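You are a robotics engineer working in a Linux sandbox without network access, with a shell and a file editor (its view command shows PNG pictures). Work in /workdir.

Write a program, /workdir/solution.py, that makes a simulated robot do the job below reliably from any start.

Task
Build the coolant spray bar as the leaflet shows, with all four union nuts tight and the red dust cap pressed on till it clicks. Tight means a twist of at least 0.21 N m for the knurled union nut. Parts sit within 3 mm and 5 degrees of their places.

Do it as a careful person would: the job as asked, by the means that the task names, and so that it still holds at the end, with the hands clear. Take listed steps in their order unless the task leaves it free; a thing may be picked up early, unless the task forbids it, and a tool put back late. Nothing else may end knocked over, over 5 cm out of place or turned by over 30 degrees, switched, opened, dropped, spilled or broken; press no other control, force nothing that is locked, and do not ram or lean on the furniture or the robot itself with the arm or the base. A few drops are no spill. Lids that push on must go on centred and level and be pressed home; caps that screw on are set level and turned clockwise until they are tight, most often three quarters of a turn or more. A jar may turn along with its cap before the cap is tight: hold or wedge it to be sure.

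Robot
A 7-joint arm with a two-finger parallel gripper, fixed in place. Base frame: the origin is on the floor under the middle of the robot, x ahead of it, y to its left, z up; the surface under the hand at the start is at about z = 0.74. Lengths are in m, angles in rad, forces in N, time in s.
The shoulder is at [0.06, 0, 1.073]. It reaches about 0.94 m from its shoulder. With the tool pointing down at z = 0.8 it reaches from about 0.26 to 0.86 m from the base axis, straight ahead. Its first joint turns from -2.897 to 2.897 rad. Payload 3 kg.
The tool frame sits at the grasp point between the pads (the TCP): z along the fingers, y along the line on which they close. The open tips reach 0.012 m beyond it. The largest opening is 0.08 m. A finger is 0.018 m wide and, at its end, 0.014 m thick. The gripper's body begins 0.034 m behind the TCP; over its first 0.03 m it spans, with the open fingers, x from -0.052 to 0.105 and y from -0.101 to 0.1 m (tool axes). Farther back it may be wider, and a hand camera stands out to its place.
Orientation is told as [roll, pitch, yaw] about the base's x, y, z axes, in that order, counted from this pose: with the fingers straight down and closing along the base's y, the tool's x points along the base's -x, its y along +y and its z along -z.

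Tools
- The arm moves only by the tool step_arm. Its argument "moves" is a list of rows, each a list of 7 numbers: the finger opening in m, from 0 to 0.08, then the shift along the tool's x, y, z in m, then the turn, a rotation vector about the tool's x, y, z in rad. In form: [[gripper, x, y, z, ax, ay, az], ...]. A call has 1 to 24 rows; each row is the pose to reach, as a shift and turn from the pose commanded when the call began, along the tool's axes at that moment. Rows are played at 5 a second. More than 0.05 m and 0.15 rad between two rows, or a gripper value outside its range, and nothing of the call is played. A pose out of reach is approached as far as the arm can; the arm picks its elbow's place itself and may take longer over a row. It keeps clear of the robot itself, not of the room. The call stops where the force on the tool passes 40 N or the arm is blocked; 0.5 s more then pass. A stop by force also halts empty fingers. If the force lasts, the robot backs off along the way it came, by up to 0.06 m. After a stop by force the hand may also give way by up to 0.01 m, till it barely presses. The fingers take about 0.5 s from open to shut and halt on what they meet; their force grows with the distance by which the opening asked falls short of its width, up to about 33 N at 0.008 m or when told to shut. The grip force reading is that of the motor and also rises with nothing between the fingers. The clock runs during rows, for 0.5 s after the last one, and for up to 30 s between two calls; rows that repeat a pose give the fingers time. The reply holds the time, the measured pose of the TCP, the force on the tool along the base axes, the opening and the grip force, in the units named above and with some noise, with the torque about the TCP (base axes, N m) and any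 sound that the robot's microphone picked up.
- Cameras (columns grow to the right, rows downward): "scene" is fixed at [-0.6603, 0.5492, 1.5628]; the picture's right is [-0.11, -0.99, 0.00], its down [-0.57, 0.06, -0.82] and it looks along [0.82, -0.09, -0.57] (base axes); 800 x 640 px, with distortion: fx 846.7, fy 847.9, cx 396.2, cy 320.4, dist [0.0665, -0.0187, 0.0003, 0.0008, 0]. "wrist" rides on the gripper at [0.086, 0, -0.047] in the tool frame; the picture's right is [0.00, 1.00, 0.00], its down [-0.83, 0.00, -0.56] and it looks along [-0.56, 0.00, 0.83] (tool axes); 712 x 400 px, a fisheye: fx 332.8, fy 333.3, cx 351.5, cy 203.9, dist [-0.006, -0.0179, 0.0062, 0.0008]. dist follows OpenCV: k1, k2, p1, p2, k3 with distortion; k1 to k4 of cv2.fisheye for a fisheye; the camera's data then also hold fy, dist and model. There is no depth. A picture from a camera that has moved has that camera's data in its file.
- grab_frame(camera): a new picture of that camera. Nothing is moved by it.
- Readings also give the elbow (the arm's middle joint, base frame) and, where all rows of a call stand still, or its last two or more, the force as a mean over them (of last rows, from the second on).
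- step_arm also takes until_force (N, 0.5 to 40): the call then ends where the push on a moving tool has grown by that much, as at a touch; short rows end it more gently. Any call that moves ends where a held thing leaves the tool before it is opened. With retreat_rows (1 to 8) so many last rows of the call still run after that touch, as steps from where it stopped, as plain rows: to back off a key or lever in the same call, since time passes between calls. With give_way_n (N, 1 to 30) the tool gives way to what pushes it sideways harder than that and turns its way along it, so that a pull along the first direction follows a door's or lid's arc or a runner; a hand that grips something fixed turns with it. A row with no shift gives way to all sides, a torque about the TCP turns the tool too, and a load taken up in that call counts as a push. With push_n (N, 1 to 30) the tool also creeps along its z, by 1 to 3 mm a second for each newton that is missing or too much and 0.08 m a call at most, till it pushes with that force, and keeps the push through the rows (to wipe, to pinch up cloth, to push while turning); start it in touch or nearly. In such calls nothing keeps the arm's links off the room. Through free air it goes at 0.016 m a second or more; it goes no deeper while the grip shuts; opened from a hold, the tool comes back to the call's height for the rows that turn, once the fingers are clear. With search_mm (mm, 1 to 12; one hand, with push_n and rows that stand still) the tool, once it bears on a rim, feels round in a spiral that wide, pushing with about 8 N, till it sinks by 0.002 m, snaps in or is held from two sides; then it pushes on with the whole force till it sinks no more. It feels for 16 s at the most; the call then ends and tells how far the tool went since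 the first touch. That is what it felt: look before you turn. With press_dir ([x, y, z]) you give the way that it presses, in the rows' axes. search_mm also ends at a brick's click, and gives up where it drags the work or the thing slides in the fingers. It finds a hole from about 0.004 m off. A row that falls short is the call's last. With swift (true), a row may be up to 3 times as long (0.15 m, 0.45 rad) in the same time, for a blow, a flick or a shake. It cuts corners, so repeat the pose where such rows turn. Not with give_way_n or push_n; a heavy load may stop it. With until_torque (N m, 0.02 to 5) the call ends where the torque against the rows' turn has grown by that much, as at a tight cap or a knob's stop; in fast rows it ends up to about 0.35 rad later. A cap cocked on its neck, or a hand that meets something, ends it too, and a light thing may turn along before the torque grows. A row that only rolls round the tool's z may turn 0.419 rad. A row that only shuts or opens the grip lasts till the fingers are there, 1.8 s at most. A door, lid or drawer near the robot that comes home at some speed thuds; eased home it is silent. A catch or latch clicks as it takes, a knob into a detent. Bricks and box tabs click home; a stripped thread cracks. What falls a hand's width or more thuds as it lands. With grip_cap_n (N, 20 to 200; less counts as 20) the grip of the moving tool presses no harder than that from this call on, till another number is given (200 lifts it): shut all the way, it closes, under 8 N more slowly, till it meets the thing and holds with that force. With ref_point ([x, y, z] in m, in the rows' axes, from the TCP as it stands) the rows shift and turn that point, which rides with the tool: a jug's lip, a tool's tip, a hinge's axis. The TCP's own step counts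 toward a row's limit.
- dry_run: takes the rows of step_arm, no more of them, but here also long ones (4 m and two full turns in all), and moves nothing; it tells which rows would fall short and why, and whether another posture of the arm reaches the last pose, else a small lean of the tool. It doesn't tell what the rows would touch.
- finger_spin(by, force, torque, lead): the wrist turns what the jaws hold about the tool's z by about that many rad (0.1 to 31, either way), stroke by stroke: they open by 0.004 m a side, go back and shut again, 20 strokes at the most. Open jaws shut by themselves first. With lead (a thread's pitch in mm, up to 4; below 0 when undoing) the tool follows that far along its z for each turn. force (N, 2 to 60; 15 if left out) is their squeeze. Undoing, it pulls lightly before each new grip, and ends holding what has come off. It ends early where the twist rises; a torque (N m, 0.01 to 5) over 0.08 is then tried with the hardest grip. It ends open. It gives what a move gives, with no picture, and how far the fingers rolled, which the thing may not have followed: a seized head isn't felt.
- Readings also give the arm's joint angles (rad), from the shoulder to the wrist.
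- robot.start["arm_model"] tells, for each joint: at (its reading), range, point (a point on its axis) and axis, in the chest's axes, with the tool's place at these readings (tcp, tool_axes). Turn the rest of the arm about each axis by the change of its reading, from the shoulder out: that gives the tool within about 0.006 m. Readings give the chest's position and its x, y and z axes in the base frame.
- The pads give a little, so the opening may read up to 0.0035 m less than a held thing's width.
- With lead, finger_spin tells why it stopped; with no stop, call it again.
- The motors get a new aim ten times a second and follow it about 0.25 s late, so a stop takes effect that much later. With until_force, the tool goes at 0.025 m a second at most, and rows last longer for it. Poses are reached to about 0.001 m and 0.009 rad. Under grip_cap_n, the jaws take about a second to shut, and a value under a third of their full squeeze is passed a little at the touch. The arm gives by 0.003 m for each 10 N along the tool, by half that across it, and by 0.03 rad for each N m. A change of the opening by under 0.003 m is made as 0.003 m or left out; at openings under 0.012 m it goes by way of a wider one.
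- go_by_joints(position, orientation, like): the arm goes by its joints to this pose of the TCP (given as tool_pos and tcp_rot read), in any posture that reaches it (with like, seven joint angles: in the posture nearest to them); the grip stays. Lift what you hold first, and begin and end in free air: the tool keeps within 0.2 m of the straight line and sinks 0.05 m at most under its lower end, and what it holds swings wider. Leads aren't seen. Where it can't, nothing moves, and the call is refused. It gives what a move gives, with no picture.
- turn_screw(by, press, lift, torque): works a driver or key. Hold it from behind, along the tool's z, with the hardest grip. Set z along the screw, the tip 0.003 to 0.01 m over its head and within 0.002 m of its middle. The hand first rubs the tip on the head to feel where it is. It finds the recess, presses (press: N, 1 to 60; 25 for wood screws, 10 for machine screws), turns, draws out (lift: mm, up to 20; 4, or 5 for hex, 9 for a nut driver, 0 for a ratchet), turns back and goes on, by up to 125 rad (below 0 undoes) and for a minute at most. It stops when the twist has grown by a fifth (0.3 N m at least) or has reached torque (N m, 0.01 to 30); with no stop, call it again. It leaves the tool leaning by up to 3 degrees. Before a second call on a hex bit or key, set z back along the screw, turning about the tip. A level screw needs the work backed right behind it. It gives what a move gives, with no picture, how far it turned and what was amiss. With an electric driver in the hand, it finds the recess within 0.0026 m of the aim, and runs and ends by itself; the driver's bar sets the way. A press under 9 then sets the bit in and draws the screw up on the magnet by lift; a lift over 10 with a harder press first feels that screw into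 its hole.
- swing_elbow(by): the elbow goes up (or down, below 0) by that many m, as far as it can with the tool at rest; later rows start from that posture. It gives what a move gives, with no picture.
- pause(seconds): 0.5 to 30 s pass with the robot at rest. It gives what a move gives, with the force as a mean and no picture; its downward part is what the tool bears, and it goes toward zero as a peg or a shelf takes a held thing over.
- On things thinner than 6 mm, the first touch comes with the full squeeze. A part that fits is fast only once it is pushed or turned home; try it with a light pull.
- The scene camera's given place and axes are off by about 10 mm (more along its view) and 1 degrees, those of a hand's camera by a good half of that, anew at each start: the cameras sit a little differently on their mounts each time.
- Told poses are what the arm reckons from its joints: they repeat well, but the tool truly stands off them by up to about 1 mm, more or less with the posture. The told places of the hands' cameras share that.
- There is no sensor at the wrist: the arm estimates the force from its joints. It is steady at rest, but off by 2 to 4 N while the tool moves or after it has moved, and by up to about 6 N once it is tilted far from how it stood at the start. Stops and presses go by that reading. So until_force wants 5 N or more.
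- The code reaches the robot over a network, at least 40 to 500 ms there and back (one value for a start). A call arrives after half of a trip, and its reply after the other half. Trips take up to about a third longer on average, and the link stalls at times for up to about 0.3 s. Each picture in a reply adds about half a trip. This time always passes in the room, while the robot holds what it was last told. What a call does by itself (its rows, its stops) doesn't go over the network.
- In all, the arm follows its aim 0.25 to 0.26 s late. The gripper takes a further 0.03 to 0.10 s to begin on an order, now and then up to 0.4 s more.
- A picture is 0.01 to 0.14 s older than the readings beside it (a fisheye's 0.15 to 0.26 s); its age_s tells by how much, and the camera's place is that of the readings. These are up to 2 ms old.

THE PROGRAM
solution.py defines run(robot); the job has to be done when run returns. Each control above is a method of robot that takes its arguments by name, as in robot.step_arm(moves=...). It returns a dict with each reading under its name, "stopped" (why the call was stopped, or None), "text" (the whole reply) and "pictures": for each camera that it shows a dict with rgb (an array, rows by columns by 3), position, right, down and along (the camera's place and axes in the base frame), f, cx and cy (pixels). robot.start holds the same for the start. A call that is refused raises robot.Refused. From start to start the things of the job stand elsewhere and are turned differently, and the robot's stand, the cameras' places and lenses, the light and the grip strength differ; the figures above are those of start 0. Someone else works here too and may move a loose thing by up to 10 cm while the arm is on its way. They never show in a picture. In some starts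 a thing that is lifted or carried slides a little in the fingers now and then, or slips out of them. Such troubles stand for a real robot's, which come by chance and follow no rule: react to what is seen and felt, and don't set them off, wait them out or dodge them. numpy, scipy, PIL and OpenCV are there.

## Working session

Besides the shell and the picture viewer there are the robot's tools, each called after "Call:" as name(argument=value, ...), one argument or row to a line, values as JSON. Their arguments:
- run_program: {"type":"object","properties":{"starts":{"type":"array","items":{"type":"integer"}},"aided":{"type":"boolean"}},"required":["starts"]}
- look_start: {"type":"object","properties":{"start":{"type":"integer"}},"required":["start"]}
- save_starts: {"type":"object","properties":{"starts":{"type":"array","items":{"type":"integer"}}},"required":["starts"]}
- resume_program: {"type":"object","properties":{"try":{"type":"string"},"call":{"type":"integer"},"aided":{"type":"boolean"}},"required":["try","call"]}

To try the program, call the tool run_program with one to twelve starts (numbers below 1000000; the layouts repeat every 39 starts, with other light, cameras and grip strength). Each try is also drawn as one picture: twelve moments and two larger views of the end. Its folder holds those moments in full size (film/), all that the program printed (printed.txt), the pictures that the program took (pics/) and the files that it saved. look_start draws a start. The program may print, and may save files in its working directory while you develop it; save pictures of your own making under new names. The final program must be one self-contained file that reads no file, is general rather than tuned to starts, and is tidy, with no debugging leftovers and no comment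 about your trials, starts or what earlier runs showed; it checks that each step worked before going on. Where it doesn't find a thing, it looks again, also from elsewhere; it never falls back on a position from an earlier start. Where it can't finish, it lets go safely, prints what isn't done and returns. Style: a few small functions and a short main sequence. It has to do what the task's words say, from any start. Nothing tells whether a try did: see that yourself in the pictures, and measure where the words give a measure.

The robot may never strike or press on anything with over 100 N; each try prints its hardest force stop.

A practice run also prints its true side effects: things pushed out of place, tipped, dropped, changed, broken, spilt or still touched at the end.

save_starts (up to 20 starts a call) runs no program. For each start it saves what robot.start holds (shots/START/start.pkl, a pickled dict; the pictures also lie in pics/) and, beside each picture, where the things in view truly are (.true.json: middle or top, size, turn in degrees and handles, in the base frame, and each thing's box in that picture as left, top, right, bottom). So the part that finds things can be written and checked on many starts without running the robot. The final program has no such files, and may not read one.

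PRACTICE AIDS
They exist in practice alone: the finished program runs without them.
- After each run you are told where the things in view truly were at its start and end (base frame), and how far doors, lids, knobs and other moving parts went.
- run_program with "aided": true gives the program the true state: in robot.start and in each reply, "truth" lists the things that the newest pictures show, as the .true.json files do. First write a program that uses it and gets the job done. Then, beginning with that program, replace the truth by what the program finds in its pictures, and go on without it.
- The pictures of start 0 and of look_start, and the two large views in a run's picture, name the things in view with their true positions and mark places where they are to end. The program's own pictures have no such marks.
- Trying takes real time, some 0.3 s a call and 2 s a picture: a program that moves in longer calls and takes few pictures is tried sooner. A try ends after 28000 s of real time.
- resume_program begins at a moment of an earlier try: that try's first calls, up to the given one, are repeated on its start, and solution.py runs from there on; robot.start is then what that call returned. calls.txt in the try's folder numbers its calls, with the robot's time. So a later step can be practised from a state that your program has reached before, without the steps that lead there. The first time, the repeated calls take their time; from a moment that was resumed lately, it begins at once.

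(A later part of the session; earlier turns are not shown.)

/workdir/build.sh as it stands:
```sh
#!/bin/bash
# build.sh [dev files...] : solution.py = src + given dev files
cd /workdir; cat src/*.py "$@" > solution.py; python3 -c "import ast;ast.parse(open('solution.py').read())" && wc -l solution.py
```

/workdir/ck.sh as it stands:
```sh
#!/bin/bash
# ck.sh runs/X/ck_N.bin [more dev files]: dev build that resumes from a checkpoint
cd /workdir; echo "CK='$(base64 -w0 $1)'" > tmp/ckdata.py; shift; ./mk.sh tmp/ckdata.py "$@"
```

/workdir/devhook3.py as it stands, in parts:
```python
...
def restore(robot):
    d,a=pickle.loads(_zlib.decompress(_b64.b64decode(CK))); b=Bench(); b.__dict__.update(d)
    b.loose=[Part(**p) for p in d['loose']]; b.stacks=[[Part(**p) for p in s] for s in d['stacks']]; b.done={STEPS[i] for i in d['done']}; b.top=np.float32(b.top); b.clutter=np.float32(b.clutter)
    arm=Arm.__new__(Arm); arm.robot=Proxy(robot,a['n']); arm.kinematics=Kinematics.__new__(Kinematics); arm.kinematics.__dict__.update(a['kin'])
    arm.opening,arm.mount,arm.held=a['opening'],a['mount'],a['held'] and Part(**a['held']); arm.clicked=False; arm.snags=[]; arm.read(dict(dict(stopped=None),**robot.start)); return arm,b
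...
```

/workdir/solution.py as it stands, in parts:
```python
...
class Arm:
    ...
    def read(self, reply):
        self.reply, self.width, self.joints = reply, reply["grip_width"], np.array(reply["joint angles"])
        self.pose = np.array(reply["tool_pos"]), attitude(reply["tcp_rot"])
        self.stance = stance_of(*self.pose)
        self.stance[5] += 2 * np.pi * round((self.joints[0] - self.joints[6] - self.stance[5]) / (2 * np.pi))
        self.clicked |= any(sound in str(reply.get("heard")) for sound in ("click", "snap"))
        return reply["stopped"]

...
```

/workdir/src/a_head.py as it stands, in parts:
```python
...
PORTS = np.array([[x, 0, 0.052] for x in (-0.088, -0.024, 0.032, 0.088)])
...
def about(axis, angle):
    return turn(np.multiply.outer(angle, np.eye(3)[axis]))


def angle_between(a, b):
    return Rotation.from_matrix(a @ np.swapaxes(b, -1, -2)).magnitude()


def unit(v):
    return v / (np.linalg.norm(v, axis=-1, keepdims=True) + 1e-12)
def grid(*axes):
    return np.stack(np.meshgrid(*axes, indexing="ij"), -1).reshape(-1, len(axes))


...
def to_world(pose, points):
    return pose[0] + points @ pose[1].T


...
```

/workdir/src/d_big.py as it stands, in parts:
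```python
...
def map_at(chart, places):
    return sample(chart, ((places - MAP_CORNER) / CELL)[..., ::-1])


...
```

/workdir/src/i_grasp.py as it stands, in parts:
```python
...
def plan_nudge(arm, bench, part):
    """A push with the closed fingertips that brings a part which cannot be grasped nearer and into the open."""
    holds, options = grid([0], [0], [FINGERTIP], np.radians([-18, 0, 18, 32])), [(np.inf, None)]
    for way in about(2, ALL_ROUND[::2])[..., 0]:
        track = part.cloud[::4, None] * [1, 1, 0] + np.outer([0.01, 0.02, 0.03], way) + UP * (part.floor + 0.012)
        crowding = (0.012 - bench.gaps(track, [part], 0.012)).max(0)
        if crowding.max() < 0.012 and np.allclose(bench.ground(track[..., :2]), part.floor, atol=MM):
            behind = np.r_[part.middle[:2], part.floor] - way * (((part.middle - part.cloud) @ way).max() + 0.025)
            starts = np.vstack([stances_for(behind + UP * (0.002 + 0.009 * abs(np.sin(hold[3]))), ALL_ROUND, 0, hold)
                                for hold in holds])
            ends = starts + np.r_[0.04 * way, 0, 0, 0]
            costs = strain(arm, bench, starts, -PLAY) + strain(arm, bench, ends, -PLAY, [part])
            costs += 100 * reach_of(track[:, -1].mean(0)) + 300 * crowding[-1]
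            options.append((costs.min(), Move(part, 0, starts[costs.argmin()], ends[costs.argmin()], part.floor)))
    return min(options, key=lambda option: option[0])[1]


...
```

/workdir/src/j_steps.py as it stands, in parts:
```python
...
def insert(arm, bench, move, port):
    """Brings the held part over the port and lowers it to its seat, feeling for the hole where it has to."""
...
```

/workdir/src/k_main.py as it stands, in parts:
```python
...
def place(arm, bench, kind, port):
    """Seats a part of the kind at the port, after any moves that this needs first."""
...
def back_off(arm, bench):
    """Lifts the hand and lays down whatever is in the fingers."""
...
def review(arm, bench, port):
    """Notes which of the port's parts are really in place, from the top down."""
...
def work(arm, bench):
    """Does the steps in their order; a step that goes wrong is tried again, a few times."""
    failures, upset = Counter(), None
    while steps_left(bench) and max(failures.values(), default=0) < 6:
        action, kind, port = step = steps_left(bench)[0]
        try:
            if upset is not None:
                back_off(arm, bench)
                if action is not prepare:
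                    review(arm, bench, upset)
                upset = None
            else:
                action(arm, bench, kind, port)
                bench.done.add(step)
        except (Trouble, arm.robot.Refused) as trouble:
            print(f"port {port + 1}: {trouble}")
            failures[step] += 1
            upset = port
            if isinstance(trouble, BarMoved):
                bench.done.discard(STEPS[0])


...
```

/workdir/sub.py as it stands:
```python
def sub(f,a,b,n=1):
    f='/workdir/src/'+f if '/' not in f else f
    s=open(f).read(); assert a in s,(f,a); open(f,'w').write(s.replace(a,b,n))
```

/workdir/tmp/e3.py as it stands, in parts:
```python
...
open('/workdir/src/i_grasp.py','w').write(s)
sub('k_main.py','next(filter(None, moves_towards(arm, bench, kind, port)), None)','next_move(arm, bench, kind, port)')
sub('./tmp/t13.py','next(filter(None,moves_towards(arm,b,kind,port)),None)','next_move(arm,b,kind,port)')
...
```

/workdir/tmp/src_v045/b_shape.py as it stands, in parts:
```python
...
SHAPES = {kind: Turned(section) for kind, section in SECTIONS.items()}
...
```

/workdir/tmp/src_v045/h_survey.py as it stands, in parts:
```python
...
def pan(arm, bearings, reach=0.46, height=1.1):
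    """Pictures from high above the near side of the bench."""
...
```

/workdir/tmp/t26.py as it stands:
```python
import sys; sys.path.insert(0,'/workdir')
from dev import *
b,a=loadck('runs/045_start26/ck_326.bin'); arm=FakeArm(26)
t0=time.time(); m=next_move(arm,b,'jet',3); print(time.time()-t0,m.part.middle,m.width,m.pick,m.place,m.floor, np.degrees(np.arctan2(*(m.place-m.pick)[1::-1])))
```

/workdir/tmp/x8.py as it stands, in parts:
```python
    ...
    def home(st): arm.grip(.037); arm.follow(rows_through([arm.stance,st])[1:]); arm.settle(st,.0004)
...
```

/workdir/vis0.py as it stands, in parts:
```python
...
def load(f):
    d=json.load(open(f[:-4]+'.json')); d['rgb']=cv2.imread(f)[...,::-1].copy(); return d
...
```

```bash
cd /workdir; sed -i 's/for way in about(2, ALL_ROUND\[::2\])\[..., 0\]:/for way in about(2, ALL_ROUND)[..., 0]:/' src/i_grasp.py; python3 tmp/t26.py; cat > tmp/x9.py <<'E'
def main(robot):
    arm,b=restore(robot)
    try: place(arm,b,'jet',3)
    except Trouble as e: print(e)
    pan(arm,[.5,.9])
E
./ck.sh runs/045_start26/ck_326.bin tmp/x9.py
```

```text
6.036914348602295 [0.2574 0.8282 0.7476] 0 [0.2783 0.8467 0.7569 0.     0.5585 4.1888] [0.25   0.8184 0.7569 0.     0.5585 4.1888] 0.74 -135.0
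1828 solution.py
```

Call:
resume_program(
  try="045_start26",
  call=326,
  aided=true,
)

```text
start 26: the program ran to its end; ended at 721 s after 65 calls; force stops 0; side effects: none; picture: runs/046_start26/film.png
truly, at the start (base frame, m): spray bar body middle [0.5, 0.517, 0.766], turned 50.0 degrees; white check valve middle [0.319, 0.58, 0.751], turned -13.0 degrees; steel hose tail middle [0.279, 0.627, 0.761], turned -43.0 degrees; blue strainer middle [0.363, 0.527, 0.748], turned -54.0 degrees; brass spray jet middle [0.407, 0.718, 0.767], turned 59.0 degrees; blue strainer middle [0.207, 0.708, 0.751], turned -6.0 degrees; brass spray jet middle [0.424, 0.552, 0.747], turned -132.0 degrees; blue strainer middle [0.251, 0.648, 0.748], turned 135.0 degrees; brass spray jet middle [0.258, 0.828, 0.747], turned -1.0 degrees; knurled union nut middle [0.649, 0.323, 0.769], turned -151.0 degrees; knurled union nut middle [0.686, 0.183, 0.769], turned 178.0 degrees; knurled union nut middle [0.722, 0.407, 0.769], turned -133.0 degrees; knurled union nut middle [0.82, 0.209, 0.769], turned -115.0 degrees; red dust cap middle [0.682, 0.292, 0.767], turned 177.0 degrees
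truly, at the end (base frame, m): spray bar body middle [0.5, 0.517, 0.766], turned 50.0 degrees; white check valve middle [0.444, 0.45, 0.79], turned 2.0 degrees; steel hose tail middle [0.444, 0.45, 0.819], turned -132.0 degrees; blue strainer middle [0.52, 0.542, 0.79], turned -7.0 degrees; brass spray jet middle [0.485, 0.499, 0.81], turned 62.0 degrees; blue strainer middle [0.485, 0.499, 0.79], turned 27.0 degrees; brass spray jet middle [0.52, 0.542, 0.81], turned 36.0 degrees; blue strainer middle [0.556, 0.585, 0.79], turned -131.0 degrees; brass spray jet middle [0.556, 0.585, 0.81], turned 124.0 degrees; knurled union nut middle [0.649, 0.323, 0.769], turned -151.0 degrees; knurled union nut middle [0.686, 0.183, 0.769], turned 178.0 degrees; knurled union nut middle [0.673, 0.358, 0.769], turned -129.0 degrees; knurled union nut middle [0.82, 0.209, 0.769], turned -115.0 degrees; red dust cap middle [0.682, 0.292, 0.767], turned 177.0 degrees; black parts board middle [0.712, 0.278, 0.749], turned -61.0 degrees
```

```bash
cd /workdir; cut -c1-200 runs/046_start26/log.txt | head -60
```

```text
  370 CK 326 ('place', 'jet', 3)
  376 NUDGE 584.6
  384   lower 0.7649 left -0.0 t601.8 [0.2787, 0.8466, 0.7649] F[1.5, -2.6, -0.5] w0.0 []
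  385   lower 0.7569 left 0.3 t603.2 [0.2786, 0.8465, 0.7572] F[1.6, -1.9, 0.4] w0.0 []
  401 inspect [0.2433 0.8141] ['jet [239.2, 810.2, 747.6] t102 f0.45']
  401   done nudge None
  402 PICK jet [239.2, 810.2, 747.6] t102 f0.45 -> 0.74 w11.0 pitch [36. 36.] t 622.8
  410   refit jet [239.4, 810.1, 747.6] t102 f0.48  TRUE [239.0, 810.0, 747.0] t102
  412   lower 0.7640 left 0.2 t641.4 [0.2343, 0.8162, 0.7642] F[0.0, -0.6, -1.4] w0.0191 []
  413   lower 0.7560 left -0.5 t643.0 [0.2346, 0.8162, 0.7555] F[-0.6, -0.3, -1.3] w0.0191 []
  415   picked [-19.2, -0.6, -7.3] 138 t645.6 [0.2343, 0.8159, 0.7758] F[-1.0, -0.7, -1.5] w0.011 []
  415 PUT_DOWN 645.6
  422   lower 0.7643 left 0.0 t653.9 [0.1728, 0.6682, 0.7643] F[-1.6, -1.7, -2.2] w0.011 []
  424   lower 0.7563 left 0.4 t655.5 [0.1731, 0.6684, 0.7567] F[-1.8, -2.0, -1.9] w0.011 []
  428   elbow [ 1.91  0.82 -0.61  1.67  0.59  0.84  1.4 ] [ 1.71  0.74 -0.37  1.69  0.35  0.78  1.53] [ 0.3 -0.1  0.1] 1.2
  436 inspect [0.1794 0.665 ] ['jet [179.7, 664.9, 747.6] t102 f0.51']
  436   done put_down None
  436 PICK jet [179.7, 664.9, 747.6] t102 f0.51 -> port w11.0 pitch [ 48. -54.] t 672.3
  440   refit jet [179.5, 664.8, 747.6] t102 f0.46  TRUE [180.0, 665.0, 747.0] t102
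  444   lower 0.7638 left 0.3 t686.2 [0.1692, 0.6705, 0.7641] F[1.3, -3.2, 4.1] w0.0191 []
  444   lower 0.7558 left -0.1 t687.8 [0.1694, 0.6704, 0.7557] F[1.5, -2.4, 2.8] w0.0191 []
  446   picked [11.5, 0.3, 21.4] -54 t690.4 [0.1694, 0.6703, 0.7761] F[1.0, -3.3, 1.4] w0.0106 []
  446 INSERT 690.4
  454   elbow [ 0.39  1.22  0.52  0.99  0.47  1.2  -1.96] [ 0.52  1.18  0.26  0.97  0.72  1.27 -2.03] [ 0.3 -0.1  0.3] 1.2
  456   inhand [11.7, 0.3, 21.7] -54.1 f0.37 [555.9, 585.1, 826.8]  TRUE [555.0, 586.0, 827.0] t4
  456   port [0.2, -0.1, 0.1]
  456   aim [563.7, 578.0, 819.2] [  0.  -54.1 135.1]
  458   lower 0.8197 left 0.2 t704.6 [0.5638, 0.5776, 0.8199] F[-0.1, -2.1, -2.1] w0.0106 []
  460   done insert None
  460 IS_SEATED 707.5
  462   port [0.1, -0.2, 0.3]
  462   seated jet  [-0.1, 0.1, 0.7] f0.61  TRUE [556.0, 585.0, 810.0] t0
  462   done is_seated True
  470 end 721.1
```

```bash
cd /workdir; for d in runs/045_*; do echo -n "${d##*start}: "; grep twists $d/log.txt | sed -e 's/.*twists //' -e 's/[^01]//g' | tr '\n' ' '; echo; done; head -5 runs/045_start0/calls.txt | cut -c1-300; for s in 14 18 36; do echo == $s; grep -n "  ! " runs/045_start$s/log.txt | cut -c1-140; done
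```

```text
0: 0001000000000111111111 0000000100000111111111 0000001000000111111111 0000000000000111111111 
11: 0000000000010111111111 0000001000010111111111 0010010000000111111111 0000000000010111111111 
13: 1101111010111111111111 0010111110000111111111 0110111001001111011111 0100111001100011111111 
14: 0000000000000111111111 0000000000000111111111 0100000000000111111111 0010001000000111101111 
16: 1000010000000011111111 0010000000001110111111 0000011001000111111111 1110000000010111111111 
17: 0000100010000111111111 0000000000000111111111 0000000000001111111111 0000100001000111111111 
18: 0000000000000111111111 0000000000000111111111 0000000000000111111111 0000000000000111111111 
20: 0001010100100111111111 0011110011001111111111 0100100000000101111111 0000101000100111111111 
26: 
3: 1000110000000111111111 0000100011100111111111 0101001000000111111110 0000100010000111111011 
33: 0000001000010111111111 0000000000000111111111 0000000000000111111111 0000010000010111111111 
36: 0000000000000111111111 0000000010001111111111 0000100100000111111111 0001000101110111111111 
1 2.4 s step_arm
2 3.4 s pause
3 3.5 s grab_frame
4 5.7 s step_arm
5 6.8 s pause
== 14
140:  524   ! place Trouble('the tail is not seated')
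255:  989   ! place Trouble('the jet is not seated')
== 18
29:  293   ! pick Trouble('the fingers missed the valve')
144:  573   ! place Trouble('the jet is not seated')
== 36
98:  449   ! insert Trouble('the strainer does not go in')
162:  560   ! place Trouble('the jet is not seated')
229:  674   ! place Trouble('the jet is not seated')
314:  821   ! place Trouble('the jet does not stand upright')
```

```bash
cd /workdir; awk 'length>120{print FILENAME":"FNR": "length": "$0}' src/*.py; python3 -m pyflakes --version 2>/dev/null; ./build.sh; python3 - <<'E'
import ast,re
s=open('/workdir/solution.py').read(); t=ast.parse(s)
names=[n.name for n in ast.walk(t) if isinstance(n,(ast.FunctionDef,ast.ClassDef))]+[x.id for n in t.body if isinstance(n,ast.Assign) for x in n.targets if isinstance(x,ast.Name)]
print([n for n in names if len(re.findall(r'\b'+n+r'\b',s))<2])
print(sorted([(n.end_lineno-n.lineno+1,n.name) for n in ast.walk(t) if isinstance(n,ast.FunctionDef)])[::-1][:14])
E
```

```text
src/g_plan.py:81: 123:         return [part.cloud for part in self.fitted] + [to_world(self.bar, port + SHAPES["port"].rims[0]) for port in PORTS]
src/g_plan.py:98: 121:         gaps = np.minimum(np.minimum(heights, within), np.maximum(map_at(self.clutter, points[..., :2]), heights - 0.04))
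src/j_steps.py:277: 136:     for length, aside, spin in grid([0.015, 0.025, 0.035, 0.044], np.radians([0, -20, 20, -40, 40]), np.radians([0, -12, 12, -24, 24])):
src/j_steps.py:279: 122:         way = np.array([to_world((bench.bar[0] + share * (pose[0] - bench.bar[0]), about(2, share * spin) @ home[1]), rim)
1686 solution.py
['angle_between', 'run', '__call__']
[(28, 'find_in_hand'), (26, 'pick'), (24, 'place'), (22, 'align'), (21, 'plan_move'), (20, 'work'), (20, 'read_colours'), (20, 'insert'), (19, 'route_to'), (18, 'vantage'), (18, 'drag_bar'), (17, 'solve'), (16, 'find_rectangles'), (15, 'recognise')]
```

```bash
cd /workdir; cat > tmp/t29.py <<'E'
import json,glob,numpy as np
for d in sorted(glob.glob('runs/0[1-4][0-9]_*')):
    if d[5:8] not in ('016','017','023','042','045','047','048','049'): continue
    try: L=[json.loads(l) for l in open(d+'/views.jsonl')]
    except: continue
    s=int(d.split('start')[1])%39; T0=json.load(open(f'shots/{s}/pics/000_scene.true.json'))['things']
    known=[(t['name'],np.array(t['centre'])) for t in T0]; out=[]
    for i,l in enumerate(L):
        for t in l.get('truth') or []:
            c=np.array(t['centre'])
            if t['size'][0]>.25 or c[2]>.782: continue
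            if not any(n==t['name'] and np.linalg.norm(c-k)<.008 for n,k in known):
                known.append((t['name'],c))
                src=[t0 for t0 in T0 if t0['name']==t['name'] and abs(t0['centre'][2]-c[2])<.002 and t0['tilt']==t['tilt'] and np.linalg.norm(c-t0['centre'])<.11]
                if src and 'put' not in l['tag']: out.append('%s@%d(%s after %s) d%.0f'%(t['name'].split()[-1],i,l['tag'][:4],L[i-1]['tag'][:4],min(np.linalg.norm(c-u['centre']) for u in src)*1e3))
    print(d[5:],len(L),out[:4])
E
python3 tmp/t29.py
```

```text
Traceback (most recent call last):
  File "/workdir/tmp/t29.py", line 11, in <module>
    if t['size'][0]>.25 or c[2]>.782: continue
       ~^^^^^^^^
KeyError: 'size'
```

```bash
cd /workdir; sed -i "s/if t\['size'\]\[0\]>.25 or c\[2\]>.782/if t.get('size',[9])[0]>.25 or c[2]>.782/; s/c=np.array(t\['centre'\])$/c=np.array(t.get('centre',[0,0,9]))/" tmp/t29.py; python3 tmp/t29.py
```

```text
016_start0 925 []
016_start27 931 []
016_start6 827 []
017_start0 98 []
017_start27 95 []
017_start6 97 []
023_start13 181 ['body@76(firs after i 0.) d42', 'jet@137(i 0. after put_) d54']
023_start15 153 ['nut@44(i 0. after i 0.) d50']
023_start2 155 ['nut@34(i 0. after i 0.) d87', 'jet@89(is_s after pick) d108']
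023_start27 108 []
023_start5 126 []
023_start9 149 ['body@48(firs after i 0.) d43', 'cap@128(pick after is_s) d74']
042_start0 176 ['jet@172(pick after i 0.) d107']
042_start10 121 []
042_start11 199 ['nut@164(perc after pick) d107']
042_start13 160 []
042_start14 158 ['tail@156(i 0. after pick) d17']
042_start15 131 []
042_start16 389 []
042_start25 138 ['cap@30(i 0. after i 0.) d55']
042_start3 107 []
042_start4 168 ['nut@100(pick after is_s) d65']
042_start5 193 []
042_start8 163 []
045_start0 107 []
045_start11 168 ['strainer@33(i 0. after i 0.) d57']
045_start13 163 ['body@48(firs after i 0.) d43', 'strainer@83(pick after is_s) d66']
045_start14 204 []
045_start16 181 ['strainer@102(i 0. after pick) d81']
045_start17 106 []
045_start18 152 ['valve@49(i 0. after pick) d61']
045_start20 103 []
045_start26 167 ['nut@41(i 0. after i 0.) d42', 'jet@67(i 0. after pick) d105']
045_start3 106 []
045_start33 123 ['nut@82(perc after pick) d34']
045_start36 136 []
```

```bash
cd /workdir; cat > tmp/e1.py <<'E'
import sys; sys.path.insert(0,'/workdir')
from sub import sub
sub('a_head.py','''def angle_between(a, b):
    return Rotation.from_matrix(a @ np.swapaxes(b, -1, -2)).magnitude()


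''','')
sub('g_plan.py','''        return [part.cloud for part in self.fitted] + [to_world(self.bar, port + SHAPES["port"].rims[0]) for port in PORTS]
''','''        ports = [to_world(self.bar, port + SHAPES["port"].rims[0]) for port in PORTS]
        return ports + [part.cloud for part in self.fitted]
''')
sub('g_plan.py','''        gaps = np.minimum(np.minimum(heights, within), np.maximum(map_at(self.clutter, points[..., :2]), heights - 0.04))
''','''        to_clutter = np.maximum(map_at(self.clutter, points[..., :2]), heights - 0.04)
        gaps = np.minimum(np.minimum(heights, within), to_clutter)
''')
sub('j_steps.py','''    for length, aside, spin in grid([0.015, 0.025, 0.035, 0.044], np.radians([0, -20, 20, -40, 40]), np.radians([0, -12, 12, -24, 24])):
''','''    steps = np.radians([0, -1, 1, -2, 2])
    for length, aside, spin in grid([0.015, 0.025, 0.035, 0.044], 20 * steps, 12 * steps):
''')
sub('j_steps.py','''        way = np.array([to_world((bench.bar[0] + share * (pose[0] - bench.bar[0]), about(2, share * spin) @ home[1]), rim)
                        for share in (0.33, 0.67, 1)])
        crowding = 0.008 - bench.gaps(way, ["bar"], 0.008).min()
''','''        way = [(bench.bar[0] + share * (pose[0] - bench.bar[0]), about(2, share * spin) @ home[1])
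               for share in (0.33, 0.67, 1)]
        crowding = 0.008 - bench.gaps(np.array([to_world(halt, rim) for halt in way]), ["bar"], 0.008).min()
''')
sub('k_main.py','''            if upset is not None:
                back_off(arm, bench)
                if action is not prepare:
                    review(arm, bench, upset)
                upset = None
            else:
                action(arm, bench, kind, port)
                bench.done.add(step)
        except (Trouble, arm.robot.Refused) as trouble:
''','''            if upset is not None:
                back_off(arm, bench)
            if upset is None or action is prepare:
                action(arm, bench, kind, port)
                bench.done.add(step)
            else:
                review(arm, bench, upset)
                upset = None
        except (Trouble, ValueError, cv2.error, arm.robot.Refused) as trouble:
''')
E
python3 tmp/e1.py; awk 'length>120{print FILENAME":"FNR": "length}' src/*.py; cp -r src tmp/src_v047; ./mk.sh
```

```text
1821 solution.py
```

Call:
run_program(
  starts=[1,2,6,7,9,12,19,21,22,23,24,27],
  aided=true,
)

```text
start 1: the program ran to its end; ended at 2284 s after 1167 calls; force stops 0; side effects: none; picture: runs/047_start1/film.png
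truly, at the start (base frame, m): spray bar body middle [0.546, 0.34, 0.766], turned 81.0 degrees; white check valve middle [0.315, 0.484, 0.756], turned -107.0 degrees; steel hose tail middle [0.329, 0.583, 0.776], turned 130.0 degrees; blue strainer middle [0.144, 0.533, 0.751], turned -90.0 degrees; brass spray jet middle [0.242, 0.677, 0.748], turned -132.0 degrees; blue strainer middle [0.28, 0.398, 0.751], turned 167.0 degrees; brass spray jet middle [0.414, 0.499, 0.767], turned -84.0 degrees; blue strainer middle [0.221, 0.482, 0.751], turned -66.0 degrees; brass spray jet middle [0.286, 0.626, 0.767], turned -91.0 degrees; knurled union nut middle [0.639, 0.081, 0.769], turned -57.0 degrees; knurled union nut middle [0.762, 0.04, 0.769], turned -157.0 degrees; knurled union nut middle [0.649, 0.204, 0.769], turned 123.0 degrees; knurled union nut middle [0.74, 0.141, 0.769], turned -38.0 degrees; red dust cap middle [0.838, 0.093, 0.767], turned 70.0 degrees
truly, at the end (base frame, m): spray bar body middle [0.545, 0.34, 0.766], turned 82.0 degrees; steel hose tail middle [0.532, 0.253, 0.819], turned 141.0 degrees; brass spray jet middle [0.558, 0.427, 0.81], turned 168.0 degrees; brass spray jet middle [0.55, 0.372, 0.81], turned 173.0 degrees; brass spray jet middle [0.542, 0.316, 0.81], turned -22.0 degrees; knurled union nut middle [0.55, 0.372, 0.795], turned -53.0 degrees; knurled union nut middle [0.558, 0.427, 0.795], turned -150.0 degrees; knurled union nut middle [0.532, 0.253, 0.795], turned 101.0 degrees; knurled union nut middle [0.542, 0.317, 0.795], turned -34.0 degrees; red dust cap middle [0.532, 0.253, 0.834], turned 69.0 degrees; black parts board middle [0.725, 0.108, 0.749], turned -38.0 degrees; spray bar leaflet middle [0.75, 0.557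, 0.873], turned -44.0 degrees; black parts board middle [0.325, 0.537, 0.749], turned -45.0 degrees
port 2: the jet is not seated
port 2: the jet is not seated
port 2: the jet is not seated

start 2: the program ran to its end; ended at 1914 s after 968 calls; force stops 0; side effects: none; picture: runs/047_start2/film.png
truly, at the start (base frame, m): spray bar body middle [0.573, 0.424, 0.766], turned -138.0 degrees; white check valve middle [0.48, 0.558, 0.751], turned -133.0 degrees; steel hose tail middle [0.19, 0.657, 0.761], turned 44.0 degrees; blue strainer middle [0.392, 0.548, 0.756], turned -110.0 degrees; brass spray jet middle [0.407, 0.647, 0.767], turned 59.0 degrees; blue strainer middle [0.237, 0.576, 0.751], turned -72.0 degrees; brass spray jet middle [0.404, 0.47, 0.752], turned 136.0 degrees; blue strainer middle [0.284, 0.511, 0.751], turned -148.0 degrees; brass spray jet middle [0.322, 0.732, 0.767], turned -91.0 degrees; knurled union nut middle [0.599, 0.179, 0.769], turned 61.0 degrees; knurled union nut middle [0.841, 0.093, 0.755], turned 37.0 degrees; knurled union nut middle [0.699, 0.335, 0.769], turned -151.0 degrees; knurled union nut middle [0.701, 0.105, 0.769], turned -39.0 degrees; red dust cap middle [0.787, 0.145, 0.767], turned -31.0 degrees; black parts board middle [0.711, 0.193, 0.749], turned -52.0 degrees
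truly, at the end (base frame, m): spray bar body middle [0.572, 0.425, 0.766], turned -138.0 degrees; steel hose tail middle [0.637, 0.485, 0.819], turned 130.0 degrees; brass spray jet middle [0.549, 0.404, 0.81], turned 54.0 degrees; brass spray jet middle [0.507, 0.367, 0.81], turned 130.0 degrees; brass spray jet middle [0.59, 0.442, 0.81], turned -96.0 degrees; knurled union nut middle [0.638, 0.484, 0.795], turned 41.0 degrees; knurled union nut middle [0.507, 0.367, 0.795], turned 113.0 degrees; knurled union nut middle [0.548, 0.404, 0.795], turned -172.0 degrees; knurled union nut middle [0.59, 0.442, 0.795], turned -74.0 degrees; red dust cap middle [0.637, 0.485, 0.834], turned -32.0 degrees; spray bar leaflet middle [0.773, 0.673, 0.873], turned -54.0 degrees; black parts board middle [0.711, 0.193, 0.749], turned -52.0 degrees; black parts board middle [0.361, 0.643, 0.749], turned -45.0 degrees

start 6: the program ran to its end; ended at 2257 s after 1132 calls; force stops 0; side effects: none; picture: runs/047_start6/film.png
truly, at the start (base frame, m): spray bar body middle [0.714, -0.052, 0.766], turned -132.0 degrees; white check valve middle [0.539, 0.101, 0.751], turned 87.0 degrees; steel hose tail middle [0.695, 0.28, 0.776], turned 85.0 degrees; blue strainer middle [0.549, 0.249, 0.751], turned 0.0 degrees; brass spray jet middle [0.626, 0.109, 0.752], turned -69.0 degrees; blue strainer middle [0.533, 0.174, 0.751], turned -87.0 degrees; brass spray jet middle [0.695, 0.16, 0.767], turned -129.0 degrees; blue strainer middle [0.615, 0.28, 0.756], turned -112.0 degrees; brass spray jet middle [0.522, 0.319, 0.752], turned 54.0 degrees; knurled union nut middle [0.565, -0.274, 0.769], turned 14.0 degrees; knurled union nut middle [0.573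, -0.358, 0.769], turned 19.0 degrees; knurled union nut middle [0.671, -0.216, 0.769], turned -114.0 degrees; knurled union nut middle [0.629, -0.323, 0.769], turned 161.0 degrees; red dust cap middle [0.669, -0.473, 0.749], turned -179.0 degrees; black parts board middle [0.66, 0.25, 0.749], turned -90.0 degrees; black parts board middle [0.66, -0.32, 0.749], turned -90.0 degrees
truly, at the end (base frame, m): spray bar body middle [0.714, -0.052, 0.766], turned -132.0 degrees; steel hose tail middle [0.773, 0.013, 0.819], turned -27.0 degrees; brass spray jet middle [0.73, -0.034, 0.81], turned 100.0 degrees; brass spray jet middle [0.655, -0.118, 0.81], turned -165.0 degrees; brass spray jet middle [0.692, -0.076, 0.81], turned 19.0 degrees; knurled union nut middle [0.655, -0.118, 0.795], turned -8.0 degrees; knurled union nut middle [0.773, 0.013, 0.795], turned -3.0 degrees; knurled union nut middle [0.692, -0.076, 0.795], turned -140.0 degrees; knurled union nut middle [0.73, -0.035, 0.795], turned 142.0 degrees; red dust cap middle [0.773, 0.013, 0.834], turned 102.0 degrees; spray bar leaflet middle [0.936, -0.132, 0.873], turned -89.0 degrees; black parts board middle [0.66, 0.25, 0.749], turned -90.0 degrees; black parts board middle [0.66, -0.32, 0.749], turned -90.0 degrees
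port 1: the arm was stopped: stopped in row 5: the held thing left the tool; the commanded pose is now the measured one
port 1: the arm was stopped: stopped in row 5: the held thing left the tool; the commanded pose is now the measured one

start 7: the program ran to its end; ended at 2371 s after 1157 calls; force stops 0; side effects: none; picture: runs/047_start7/film.png
truly, at the start (base frame, m): spray bar body middle [0.512, 0.329, 0.766], turned 78.0 degrees; white check valve middle [0.277, 0.4, 0.751], turned 83.0 degrees; steel hose tail middle [0.382, 0.363, 0.747], turned 41.0 degrees; blue strainer middle [0.221, 0.444, 0.751], turned 58.0 degrees; brass spray jet middle [0.449, 0.452, 0.752], turned 36.0 degrees; blue strainer middle [0.148, 0.533, 0.751], turned 58.0 degrees; brass spray jet middle [0.414, 0.499, 0.767], turned -84.0 degrees; blue strainer middle [0.321, 0.357, 0.751], turned 145.0 degrees; brass spray jet middle [0.154, 0.59, 0.747], turned -127.0 degrees; knurled union nut middle [0.636, 0.156, 0.769], turned -120.0 degrees; knurled union nut middle [0.69, 0.1, 0.769], turned -22.0 degrees; knurled union nut middle [0.756, 0.29, 0.769], turned 153.0 degrees; knurled union nut middle [0.782, 0.145, 0.769], turned -123.0 degrees; red dust cap middle [0.843, 0.062, 0.749], turned 18.0 degrees; black parts board middle [0.753, 0.176, 0.749], turned -45.0 degrees; black parts board middle [0.325, 0.537, 0.749], turned -45.0 degrees
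truly, at the end (base frame, m): spray bar body middle [0.511, 0.33, 0.766], turned 78.0 degrees; steel hose tail middle [0.493, 0.244, 0.819], turned -124.0 degrees; brass spray jet middle [0.517, 0.361, 0.81], turned 30.0 degrees; brass spray jet middle [0.506, 0.306, 0.81], turned -97.0 degrees; brass spray jet middle [0.528, 0.416, 0.81], turned 65.0 degrees; knurled union nut middle [0.506, 0.306, 0.795], turned -145.0 degrees; knurled union nut middle [0.528, 0.416, 0.795], turned -47.0 degrees; knurled union nut middle [0.493, 0.244, 0.795], turned 128.0 degrees; knurled union nut middle [0.517, 0.361, 0.795], turned -149.0 degrees; red dust cap middle [0.493, 0.244, 0.835], turned 20.0 degrees; black parts board middle [0.753, 0.176, 0.749], turned -45.0 degrees; black parts board middle [0.325, 0.537, 0.749], turned -45.0 degrees; spray bar leaflet middle [0.759, 0.562, 0.873], turned -44.0 degrees
port 4: the jet is not seated

start 9: the program ran to its end; ended at 2320 s after 1074 calls; force stops 0; side effects: none; picture: runs/047_start9/film.png
truly, at the start (base frame, m): spray bar body middle [0.603, 0.504, 0.766], turned 39.0 degrees; white check valve middle [0.385, 0.626, 0.756], turned -107.0 degrees; steel hose tail middle [0.39, 0.502, 0.761], turned 41.0 degrees; blue strainer middle [0.338, 0.56, 0.748], turned -23.0 degrees; brass spray jet middle [0.442, 0.682, 0.767], turned 59.0 degrees; blue strainer middle [0.295, 0.594, 0.751], turned -34.0 degrees; brass spray jet middle [0.484, 0.64, 0.767], turned -84.0 degrees; blue strainer middle [0.373, 0.529, 0.748], turned 8.0 degrees; brass spray jet middle [0.357, 0.767, 0.767], turned -91.0 degrees; knurled union nut middle [0.654, 0.234, 0.769], turned 33.0 degrees; knurled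 union nut middle [0.767, 0.288, 0.769], turned -76.0 degrees; knurled union nut middle [0.706, 0.392, 0.769], turned -93.0 degrees; knurled union nut middle [0.686, 0.161, 0.751], turned -68.0 degrees; red dust cap middle [0.727, 0.249, 0.767], turned 65.0 degrees
truly, at the end (base frame, m): spray bar body middle [0.572, 0.475, 0.766], turned 16.0 degrees; steel hose tail middle [0.488, 0.451, 0.819], turned 36.0 degrees; brass spray jet middle [0.602, 0.484, 0.81], turned 39.0 degrees; brass spray jet middle [0.656, 0.5, 0.81], turned -120.0 degrees; brass spray jet middle [0.549, 0.469, 0.81], turned -172.0 degrees; knurled union nut middle [0.487, 0.451, 0.795], turned 3.0 degrees; knurled union nut middle [0.656, 0.5, 0.795], turned -103.0 degrees; knurled union nut middle [0.603, 0.484, 0.795], turned -119.0 degrees; knurled union nut middle [0.549, 0.468, 0.795], turned -78.0 degrees; red dust cap middle [0.488, 0.451, 0.834], turned 68.0 degrees; black parts board middle [0.396, 0.679, 0.749], turned -45.0 degrees; black parts board middle [0.749, 0.26, 0.749], turned -32.0 degrees; spray bar leaflet middle [0.769, 0.736, 0.873], turned -50.0 degrees
port 1: the fingers missed the cap

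start 12: the program ran to its end; ended at 2221 s after 965 calls; force stops 0; side effects: none; picture: runs/047_start12/film.png
truly, at the start (base frame, m): spray bar body middle [0.585, 0.438, 0.766], turned -138.0 degrees; white check valve middle [0.385, 0.626, 0.756], turned -107.0 degrees; steel hose tail middle [0.4, 0.725, 0.776], turned 130.0 degrees; blue strainer middle [0.508, 0.583, 0.751], turned 27.0 degrees; brass spray jet middle [0.464, 0.53, 0.752], turned 46.0 degrees; blue strainer middle [0.207, 0.675, 0.751], turned 55.0 degrees; brass spray jet middle [0.403, 0.498, 0.752], turned 79.0 degrees; blue strainer middle [0.289, 0.598, 0.751], turned 77.0 degrees; brass spray jet middle [0.35, 0.551, 0.752], turned -36.0 degrees; knurled union nut middle [0.553, 0.297, 0.755], turned -125.0 degrees; knurled union nut middle [0.879, 0.205, 0.755], turned 52.0 degrees; knurled union nut middle [0.66, 0.378, 0.769], turned -171.0 degrees; knurled union nut middle [0.907, 0.162, 0.751], turned -98.0 degrees; red dust cap middle [0.68, 0.166, 0.767], turned 86.0 degrees; black parts board middle [0.396, 0.679, 0.749], turned -45.0 degrees
truly, at the end (base frame, m): spray bar body middle [0.585, 0.439, 0.766], turned -138.0 degrees; steel hose tail middle [0.65, 0.498, 0.819], turned -175.0 degrees; brass spray jet middle [0.603, 0.455, 0.81], turned 40.0 degrees; brass spray jet middle [0.519, 0.38, 0.81], turned 85.0 degrees; brass spray jet middle [0.561, 0.418, 0.81], turned 3.0 degrees; knurled union nut middle [0.561, 0.417, 0.795], turned 81.0 degrees; knurled union nut middle [0.519, 0.38, 0.795], turned 122.0 degrees; knurled union nut middle [0.602, 0.455, 0.795], turned 141.0 degrees; knurled union nut middle [0.65, 0.498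, 0.795], turned 170.0 degrees; red dust cap middle [0.65, 0.498, 0.834], turned 85.0 degrees; spray bar leaflet middle [0.842, 0.547, 0.873], turned -45.0 degrees; black parts board middle [0.716, 0.252, 0.749], turned -36.0 degrees; black parts board middle [0.396, 0.679, 0.749], turned -45.0 degrees

start 19: the program ran to its end; ended at 2309 s after 1113 calls; force stops 0; side effects: none; picture: runs/047_start19/film.png
truly, at the start (base frame, m): spray bar body middle [0.539, 0.251, 0.766], turned -24.0 degrees; white check valve middle [0.432, 0.561, 0.751], turned -71.0 degrees; steel hose tail middle [0.595, 0.58, 0.776], turned 85.0 degrees; blue strainer middle [0.42, 0.67, 0.751], turned -26.0 degrees; brass spray jet middle [0.595, 0.52, 0.767], turned 14.0 degrees; blue strainer middle [0.535, 0.395, 0.748], turned 15.0 degrees; brass spray jet middle [0.433, 0.615, 0.752], turned -162.0 degrees; blue strainer middle [0.424, 0.51, 0.751], turned 9.0 degrees; brass spray jet middle [0.595, 0.64, 0.767], turned -136.0 degrees; knurled union nut middle [0.563, 0.047, 0.769], turned -95.0 degrees; knurled union nut middle [0.57, -0.096, 0.769], turned 99.0 degrees; knurled union nut middle [0.717, 0.11, 0.755], turned 156.0 degrees; knurled union nut middle [0.609, -0.156, 0.769], turned -180.0 degrees; red dust cap middle [0.422, -0.043, 0.749], turned -57.0 degrees; black parts board middle [0.56, 0.55, 0.749], turned -90.0 degrees
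truly, at the end (base frame, m): spray bar body middle [0.539, 0.251, 0.766], turned -25.0 degrees; steel hose tail middle [0.459, 0.288, 0.819], turned -26.0 degrees; brass spray jet middle [0.517, 0.261, 0.81], turned 9.0 degrees; brass spray jet middle [0.619, 0.214, 0.81], turned 167.0 degrees; brass spray jet middle [0.568, 0.238, 0.81], turned 128.0 degrees; knurled union nut middle [0.517, 0.261, 0.795], turned -123.0 degrees; knurled union nut middle [0.568, 0.238, 0.795], turned 69.0 degrees; knurled union nut middle [0.619, 0.214, 0.795], turned 88.0 degrees; knurled union nut middle [0.459, 0.287, 0.795], turned 154.0 degrees; red dust cap middle [0.459, 0.288, 0.834], turned -28.0 degrees; black parts board middle [0.56, 0.55, 0.749], turned -90.0 degrees; spray bar leaflet middle [0.841, 0.368, 0.873], turned -104.0 degrees; black parts board middle [0.601, -0.037, 0.749], turned -95.0 degrees
port 4: the arm was stopped: stopped in row 6: the held thing left the tool; the commanded pose is now the measured one
port 4: there is no nut that can be taken

start 21: the program ran to its end; ended at 2207 s after 1011 calls; force stops 0; side effects: none; picture: runs/047_start21/film.png
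truly, at the start (base frame, m): spray bar body middle [0.66, 0.378, 0.766], turned 30.0 degrees; white check valve middle [0.249, 0.568, 0.751], turned -12.0 degrees; steel hose tail middle [0.33, 0.52, 0.761], turned -84.0 degrees; blue strainer middle [0.411, 0.435, 0.751], turned 80.0 degrees; brass spray jet middle [0.477, 0.576, 0.767], turned 59.0 degrees; blue strainer middle [0.362, 0.448, 0.751], turned 60.0 degrees; brass spray jet middle [0.533, 0.474, 0.752], turned 22.0 degrees; blue strainer middle [0.29, 0.542, 0.751], turned 133.0 degrees; brass spray jet middle [0.392, 0.661, 0.767], turned -91.0 degrees; knurled union nut middle [0.629, 0.156, 0.755], turned 123.0 degrees; knurled union nut middle [0.751, 0.056, 0.769], turned 40.0 degrees; knurled union nut middle [0.837, 0.344, 0.751], turned 121.0 degrees; knurled union nut middle [0.814, 0.222, 0.769], turned 25.0 degrees; red dust cap middle [0.714, 0.093, 0.767], turned 60.0 degrees
truly, at the end (base frame, m): spray bar body middle [0.639, 0.366, 0.766], turned 29.0 degrees; steel hose tail middle [0.563, 0.323, 0.819], turned 167.0 degrees; brass spray jet middle [0.667, 0.382, 0.81], turned 54.0 degrees; brass spray jet middle [0.716, 0.41, 0.81], turned 1.0 degrees; brass spray jet middle [0.618, 0.355, 0.81], turned -97.0 degrees; knurled union nut middle [0.716, 0.409, 0.795], turned 1.0 degrees; knurled union nut middle [0.618, 0.355, 0.795], turned 45.0 degrees; knurled union nut middle [0.667, 0.382, 0.795], turned 51.0 degrees; knurled union nut middle [0.562, 0.323, 0.795], turned -3.0 degrees; red dust cap middle [0.563, 0.323, 0.834], turned 60.0 degrees; black parts board middle [0.782, 0.167, 0.749], turned -61.0 degrees; black parts board middle [0.431, 0.573, 0.749], turned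 -45.0 degrees

start 22: the program ran to its end; ended at 2191 s after 1118 calls; force stops 0; side effects: none; picture: runs/047_start22/film.png
truly, at the start (base frame, m): spray bar body middle [0.542, 0.394, 0.766], turned 74.0 degrees; white check valve middle [0.345, 0.41, 0.751], turned -116.0 degrees; steel hose tail middle [0.4, 0.654, 0.776], turned 130.0 degrees; blue strainer middle [0.353, 0.47, 0.751], turned 147.0 degrees; brass spray jet middle [0.493, 0.482, 0.747], turned 179.0 degrees; blue strainer middle [0.284, 0.538, 0.751], turned -2.0 degrees; brass spray jet middle [0.484, 0.569, 0.767], turned -84.0 degrees; blue strainer middle [0.425, 0.422, 0.748], turned 11.0 degrees; brass spray jet middle [0.357, 0.697, 0.767], turned -91.0 degrees; knurled union nut middle [0.608, 0.211, 0.769], turned -58.0 degrees; knurled union nut middle [0.668, 0.108, 0.769], turned -177.0 degrees; knurled union nut middle [0.754, 0.383, 0.751], turned 117.0 degrees; knurled union nut middle [0.711, 0.177, 0.769], turned 144.0 degrees; red dust cap middle [0.739, 0.062, 0.767], turned -126.0 degrees
truly, at the end (base frame, m): spray bar body middle [0.541, 0.395, 0.766], turned 74.0 degrees; steel hose tail middle [0.517, 0.31, 0.819], turned 111.0 degrees; brass spray jet middle [0.566, 0.479, 0.81], turned 136.0 degrees; brass spray jet middle [0.534, 0.371, 0.81], turned -83.0 degrees; brass spray jet middle [0.55, 0.425, 0.81], turned -82.0 degrees; knurled union nut middle [0.517, 0.31, 0.795], turned -80.0 degrees; knurled union nut middle [0.55, 0.425, 0.795], turned 162.0 degrees; knurled union nut middle [0.566, 0.479, 0.795], turned 95.0 degrees; knurled union nut middle [0.535, 0.372, 0.795], turned 115.0 degrees; red dust cap middle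 [0.517, 0.31, 0.834], turned -124.0 degrees; black parts board middle [0.723, 0.162, 0.749], turned -49.0 degrees; black parts board middle [0.396, 0.608, 0.749], turned -45.0 degrees
port 3: the arm was stopped: stopped in row 14: the held thing left the tool; the commanded pose is now the measured one
port 2: the arm was stopped: stopped in row 14: the held thing left the tool; the commanded pose is now the measured one

start 23: the program ran to its end; ended at 2150 s after 1060 calls; force stops 0; side effects: none; picture: runs/047_start23/film.png
truly, at the start (base frame, m): spray bar body middle [0.607, 0.535, 0.766], turned 9.0 degrees; white check valve middle [0.318, 0.601, 0.751], turned 11.0 degrees; steel hose tail middle [0.4, 0.725, 0.776], turned 130.0 degrees; blue strainer middle [0.256, 0.631, 0.751], turned 172.0 degrees; brass spray jet middle [0.442, 0.682, 0.767], turned 59.0 degrees; blue strainer middle [0.391, 0.511, 0.748], turned -43.0 degrees; brass spray jet middle [0.441, 0.499, 0.747], turned -89.0 degrees; blue strainer middle [0.227, 0.689, 0.751], turned 63.0 degrees; brass spray jet middle [0.357, 0.767, 0.767], turned -91.0 degrees; knurled union nut middle [0.686, 0.245, 0.769], turned -47.0 degrees; knurled union nut middle [0.768, 0.078, 0.769], turned -37.0 degrees; knurled union nut middle [0.74, 0.463, 0.751], turned 7.0 degrees; knurled union nut middle [0.781, 0.209, 0.769], turned 161.0 degrees; red dust cap middle [0.733, 0.19, 0.767], turned 123.0 degrees; black parts board middle [0.773, 0.217, 0.749], turned -47.0 degrees
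truly, at the end (base frame, m): spray bar body middle [0.591, 0.496, 0.766], turned -10.0 degrees; steel hose tail middle [0.504, 0.511, 0.819], turned 110.0 degrees; brass spray jet middle [0.623, 0.491, 0.81], turned 38.0 degrees; brass spray jet middle [0.678, 0.481, 0.81], turned -54.0 degrees; brass spray jet middle [0.567, 0.5, 0.81], turned -167.0 degrees; knurled union nut middle [0.504, 0.511, 0.795], turned -70.0 degrees; knurled union nut middle [0.622, 0.491, 0.795], turned -59.0 degrees; knurled union nut middle [0.677, 0.481, 0.795], turned -1.0 degrees; knurled union nut middle [0.567, 0.5, 0.795], turned 140.0 degrees; red dust cap middle [0.504, 0.511, 0.834], turned 152.0 degrees; black parts board middle [0.396, 0.679, 0.749], turned -45.0 degrees; spray bar leaflet middle [0.783, 0.745, 0.873], turned -54.0 degrees

start 24: the program ran to its end; ended at 1962 s after 961 calls; force stops 0; side effects: none; picture: runs/047_start24/film.png
truly, at the start (base frame, m): spray bar body middle [0.783, -0.083, 0.766], turned -90.0 degrees; white check valve middle [0.625, 0.048, 0.751], turned -40.0 degrees; steel hose tail middle [0.795, 0.23, 0.776], turned 85.0 degrees; blue strainer middle [0.709, 0.047, 0.748], turned 53.0 degrees; brass spray jet middle [0.626, 0.188, 0.752], turned -46.0 degrees; blue strainer middle [0.623, 0.236, 0.751], turned 128.0 degrees; brass spray jet middle [0.639, 0.286, 0.752], turned -152.0 degrees; blue strainer middle [0.64, 0.328, 0.748], turned -95.0 degrees; brass spray jet middle [0.795, 0.29, 0.767], turned -136.0 degrees; knurled union nut middle [0.64, -0.193, 0.755], turned 3.0 degrees; knurled union nut middle [0.655, -0.46, 0.769], turned 72.0 degrees; knurled union nut middle [0.854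, -0.204, 0.751], turned 176.0 degrees; knurled union nut middle [0.74, -0.431, 0.769], turned 26.0 degrees; red dust cap middle [0.757, -0.362, 0.767], turned -37.0 degrees
truly, at the end (base frame, m): spray bar body middle [0.783, -0.083, 0.766], turned -90.0 degrees; steel hose tail middle [0.784, 0.004, 0.819], turned 36.0 degrees; brass spray jet middle [0.783, -0.115, 0.81], turned -63.0 degrees; brass spray jet middle [0.783, -0.06, 0.81], turned 123.0 degrees; brass spray jet middle [0.783, -0.171, 0.81], turned -173.0 degrees; knurled union nut middle [0.783, -0.171, 0.795], turned 168.0 degrees; knurled union nut middle [0.784, 0.005, 0.795], turned 52.0 degrees; knurled union nut middle [0.783, -0.115, 0.795], turned -54.0 degrees; knurled union nut middle [0.783, -0.059, 0.795], turned 3.0 degrees; red dust cap middle [0.784, 0.004, 0.834], turned -38.0 degrees; spray bar leaflet middle [1.036, 0.004, 0.873], turned -79.0 degrees; black parts board middle [0.76, 0.2, 0.749], turned -90.0 degrees; black parts board middle [0.697, -0.353, 0.749], turned -89.0 degrees

start 27: the program ran to its end; ended at 1867 s after 956 calls; force stops 0; side effects: none; picture: runs/047_start27/film.png
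truly, at the start (base frame, m): spray bar body middle [0.479, 0.362, 0.766], turned -169.0 degrees; white check valve middle [0.347, 0.419, 0.751], turned -58.0 degrees; steel hose tail middle [0.218, 0.486, 0.761], turned -177.0 degrees; blue strainer middle [0.417, 0.5, 0.751], turned -155.0 degrees; brass spray jet middle [0.24, 0.427, 0.752], turned -75.0 degrees; blue strainer middle [0.194, 0.605, 0.756], turned 88.0 degrees; brass spray jet middle [0.378, 0.534, 0.767], turned -84.0 degrees; blue strainer middle [0.28, 0.52, 0.756], turned -10.0 degrees; brass spray jet middle [0.298, 0.375, 0.752], turned 43.0 degrees; knurled union nut middle [0.597, 0.108, 0.769], turned 23.0 degrees; knurled union nut middle [0.717, 0.148, 0.769], turned 152.0 degrees; knurled union nut middle [0.719, 0.323, 0.751], turned -95.0 degrees; knurled union nut middle [0.689, 0.012, 0.769], turned 16.0 degrees; red dust cap middle [0.787, 0.076, 0.767], turned 165.0 degrees; black parts board middle [0.687, 0.117, 0.749], turned -42.0 degrees
truly, at the end (base frame, m): spray bar body middle [0.478, 0.363, 0.766], turned -169.0 degrees; steel hose tail middle [0.564, 0.38, 0.819], turned 88.0 degrees; brass spray jet middle [0.392, 0.346, 0.81], turned -95.0 degrees; brass spray jet middle [0.446, 0.357, 0.81], turned -134.0 degrees; brass spray jet middle [0.501, 0.367, 0.81], turned 38.0 degrees; knurled union nut middle [0.501, 0.367, 0.795], turned 0.0 degrees; knurled union nut middle [0.447, 0.357, 0.795], turned 128.0 degrees; knurled union nut middle [0.392, 0.346, 0.795], turned -149.0 degrees; knurled union nut middle [0.564, 0.38, 0.795], turned -8.0 degrees; red dust cap middle [0.564, 0.38, 0.834], turned 167.0 degrees; spray bar leaflet middle [0.782, 0.543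, 0.873], turned -58.0 degrees; black parts board middle [0.687, 0.117, 0.749], turned -42.0 degrees; black parts board middle [0.29, 0.574, 0.749], turned -45.0 degrees
```

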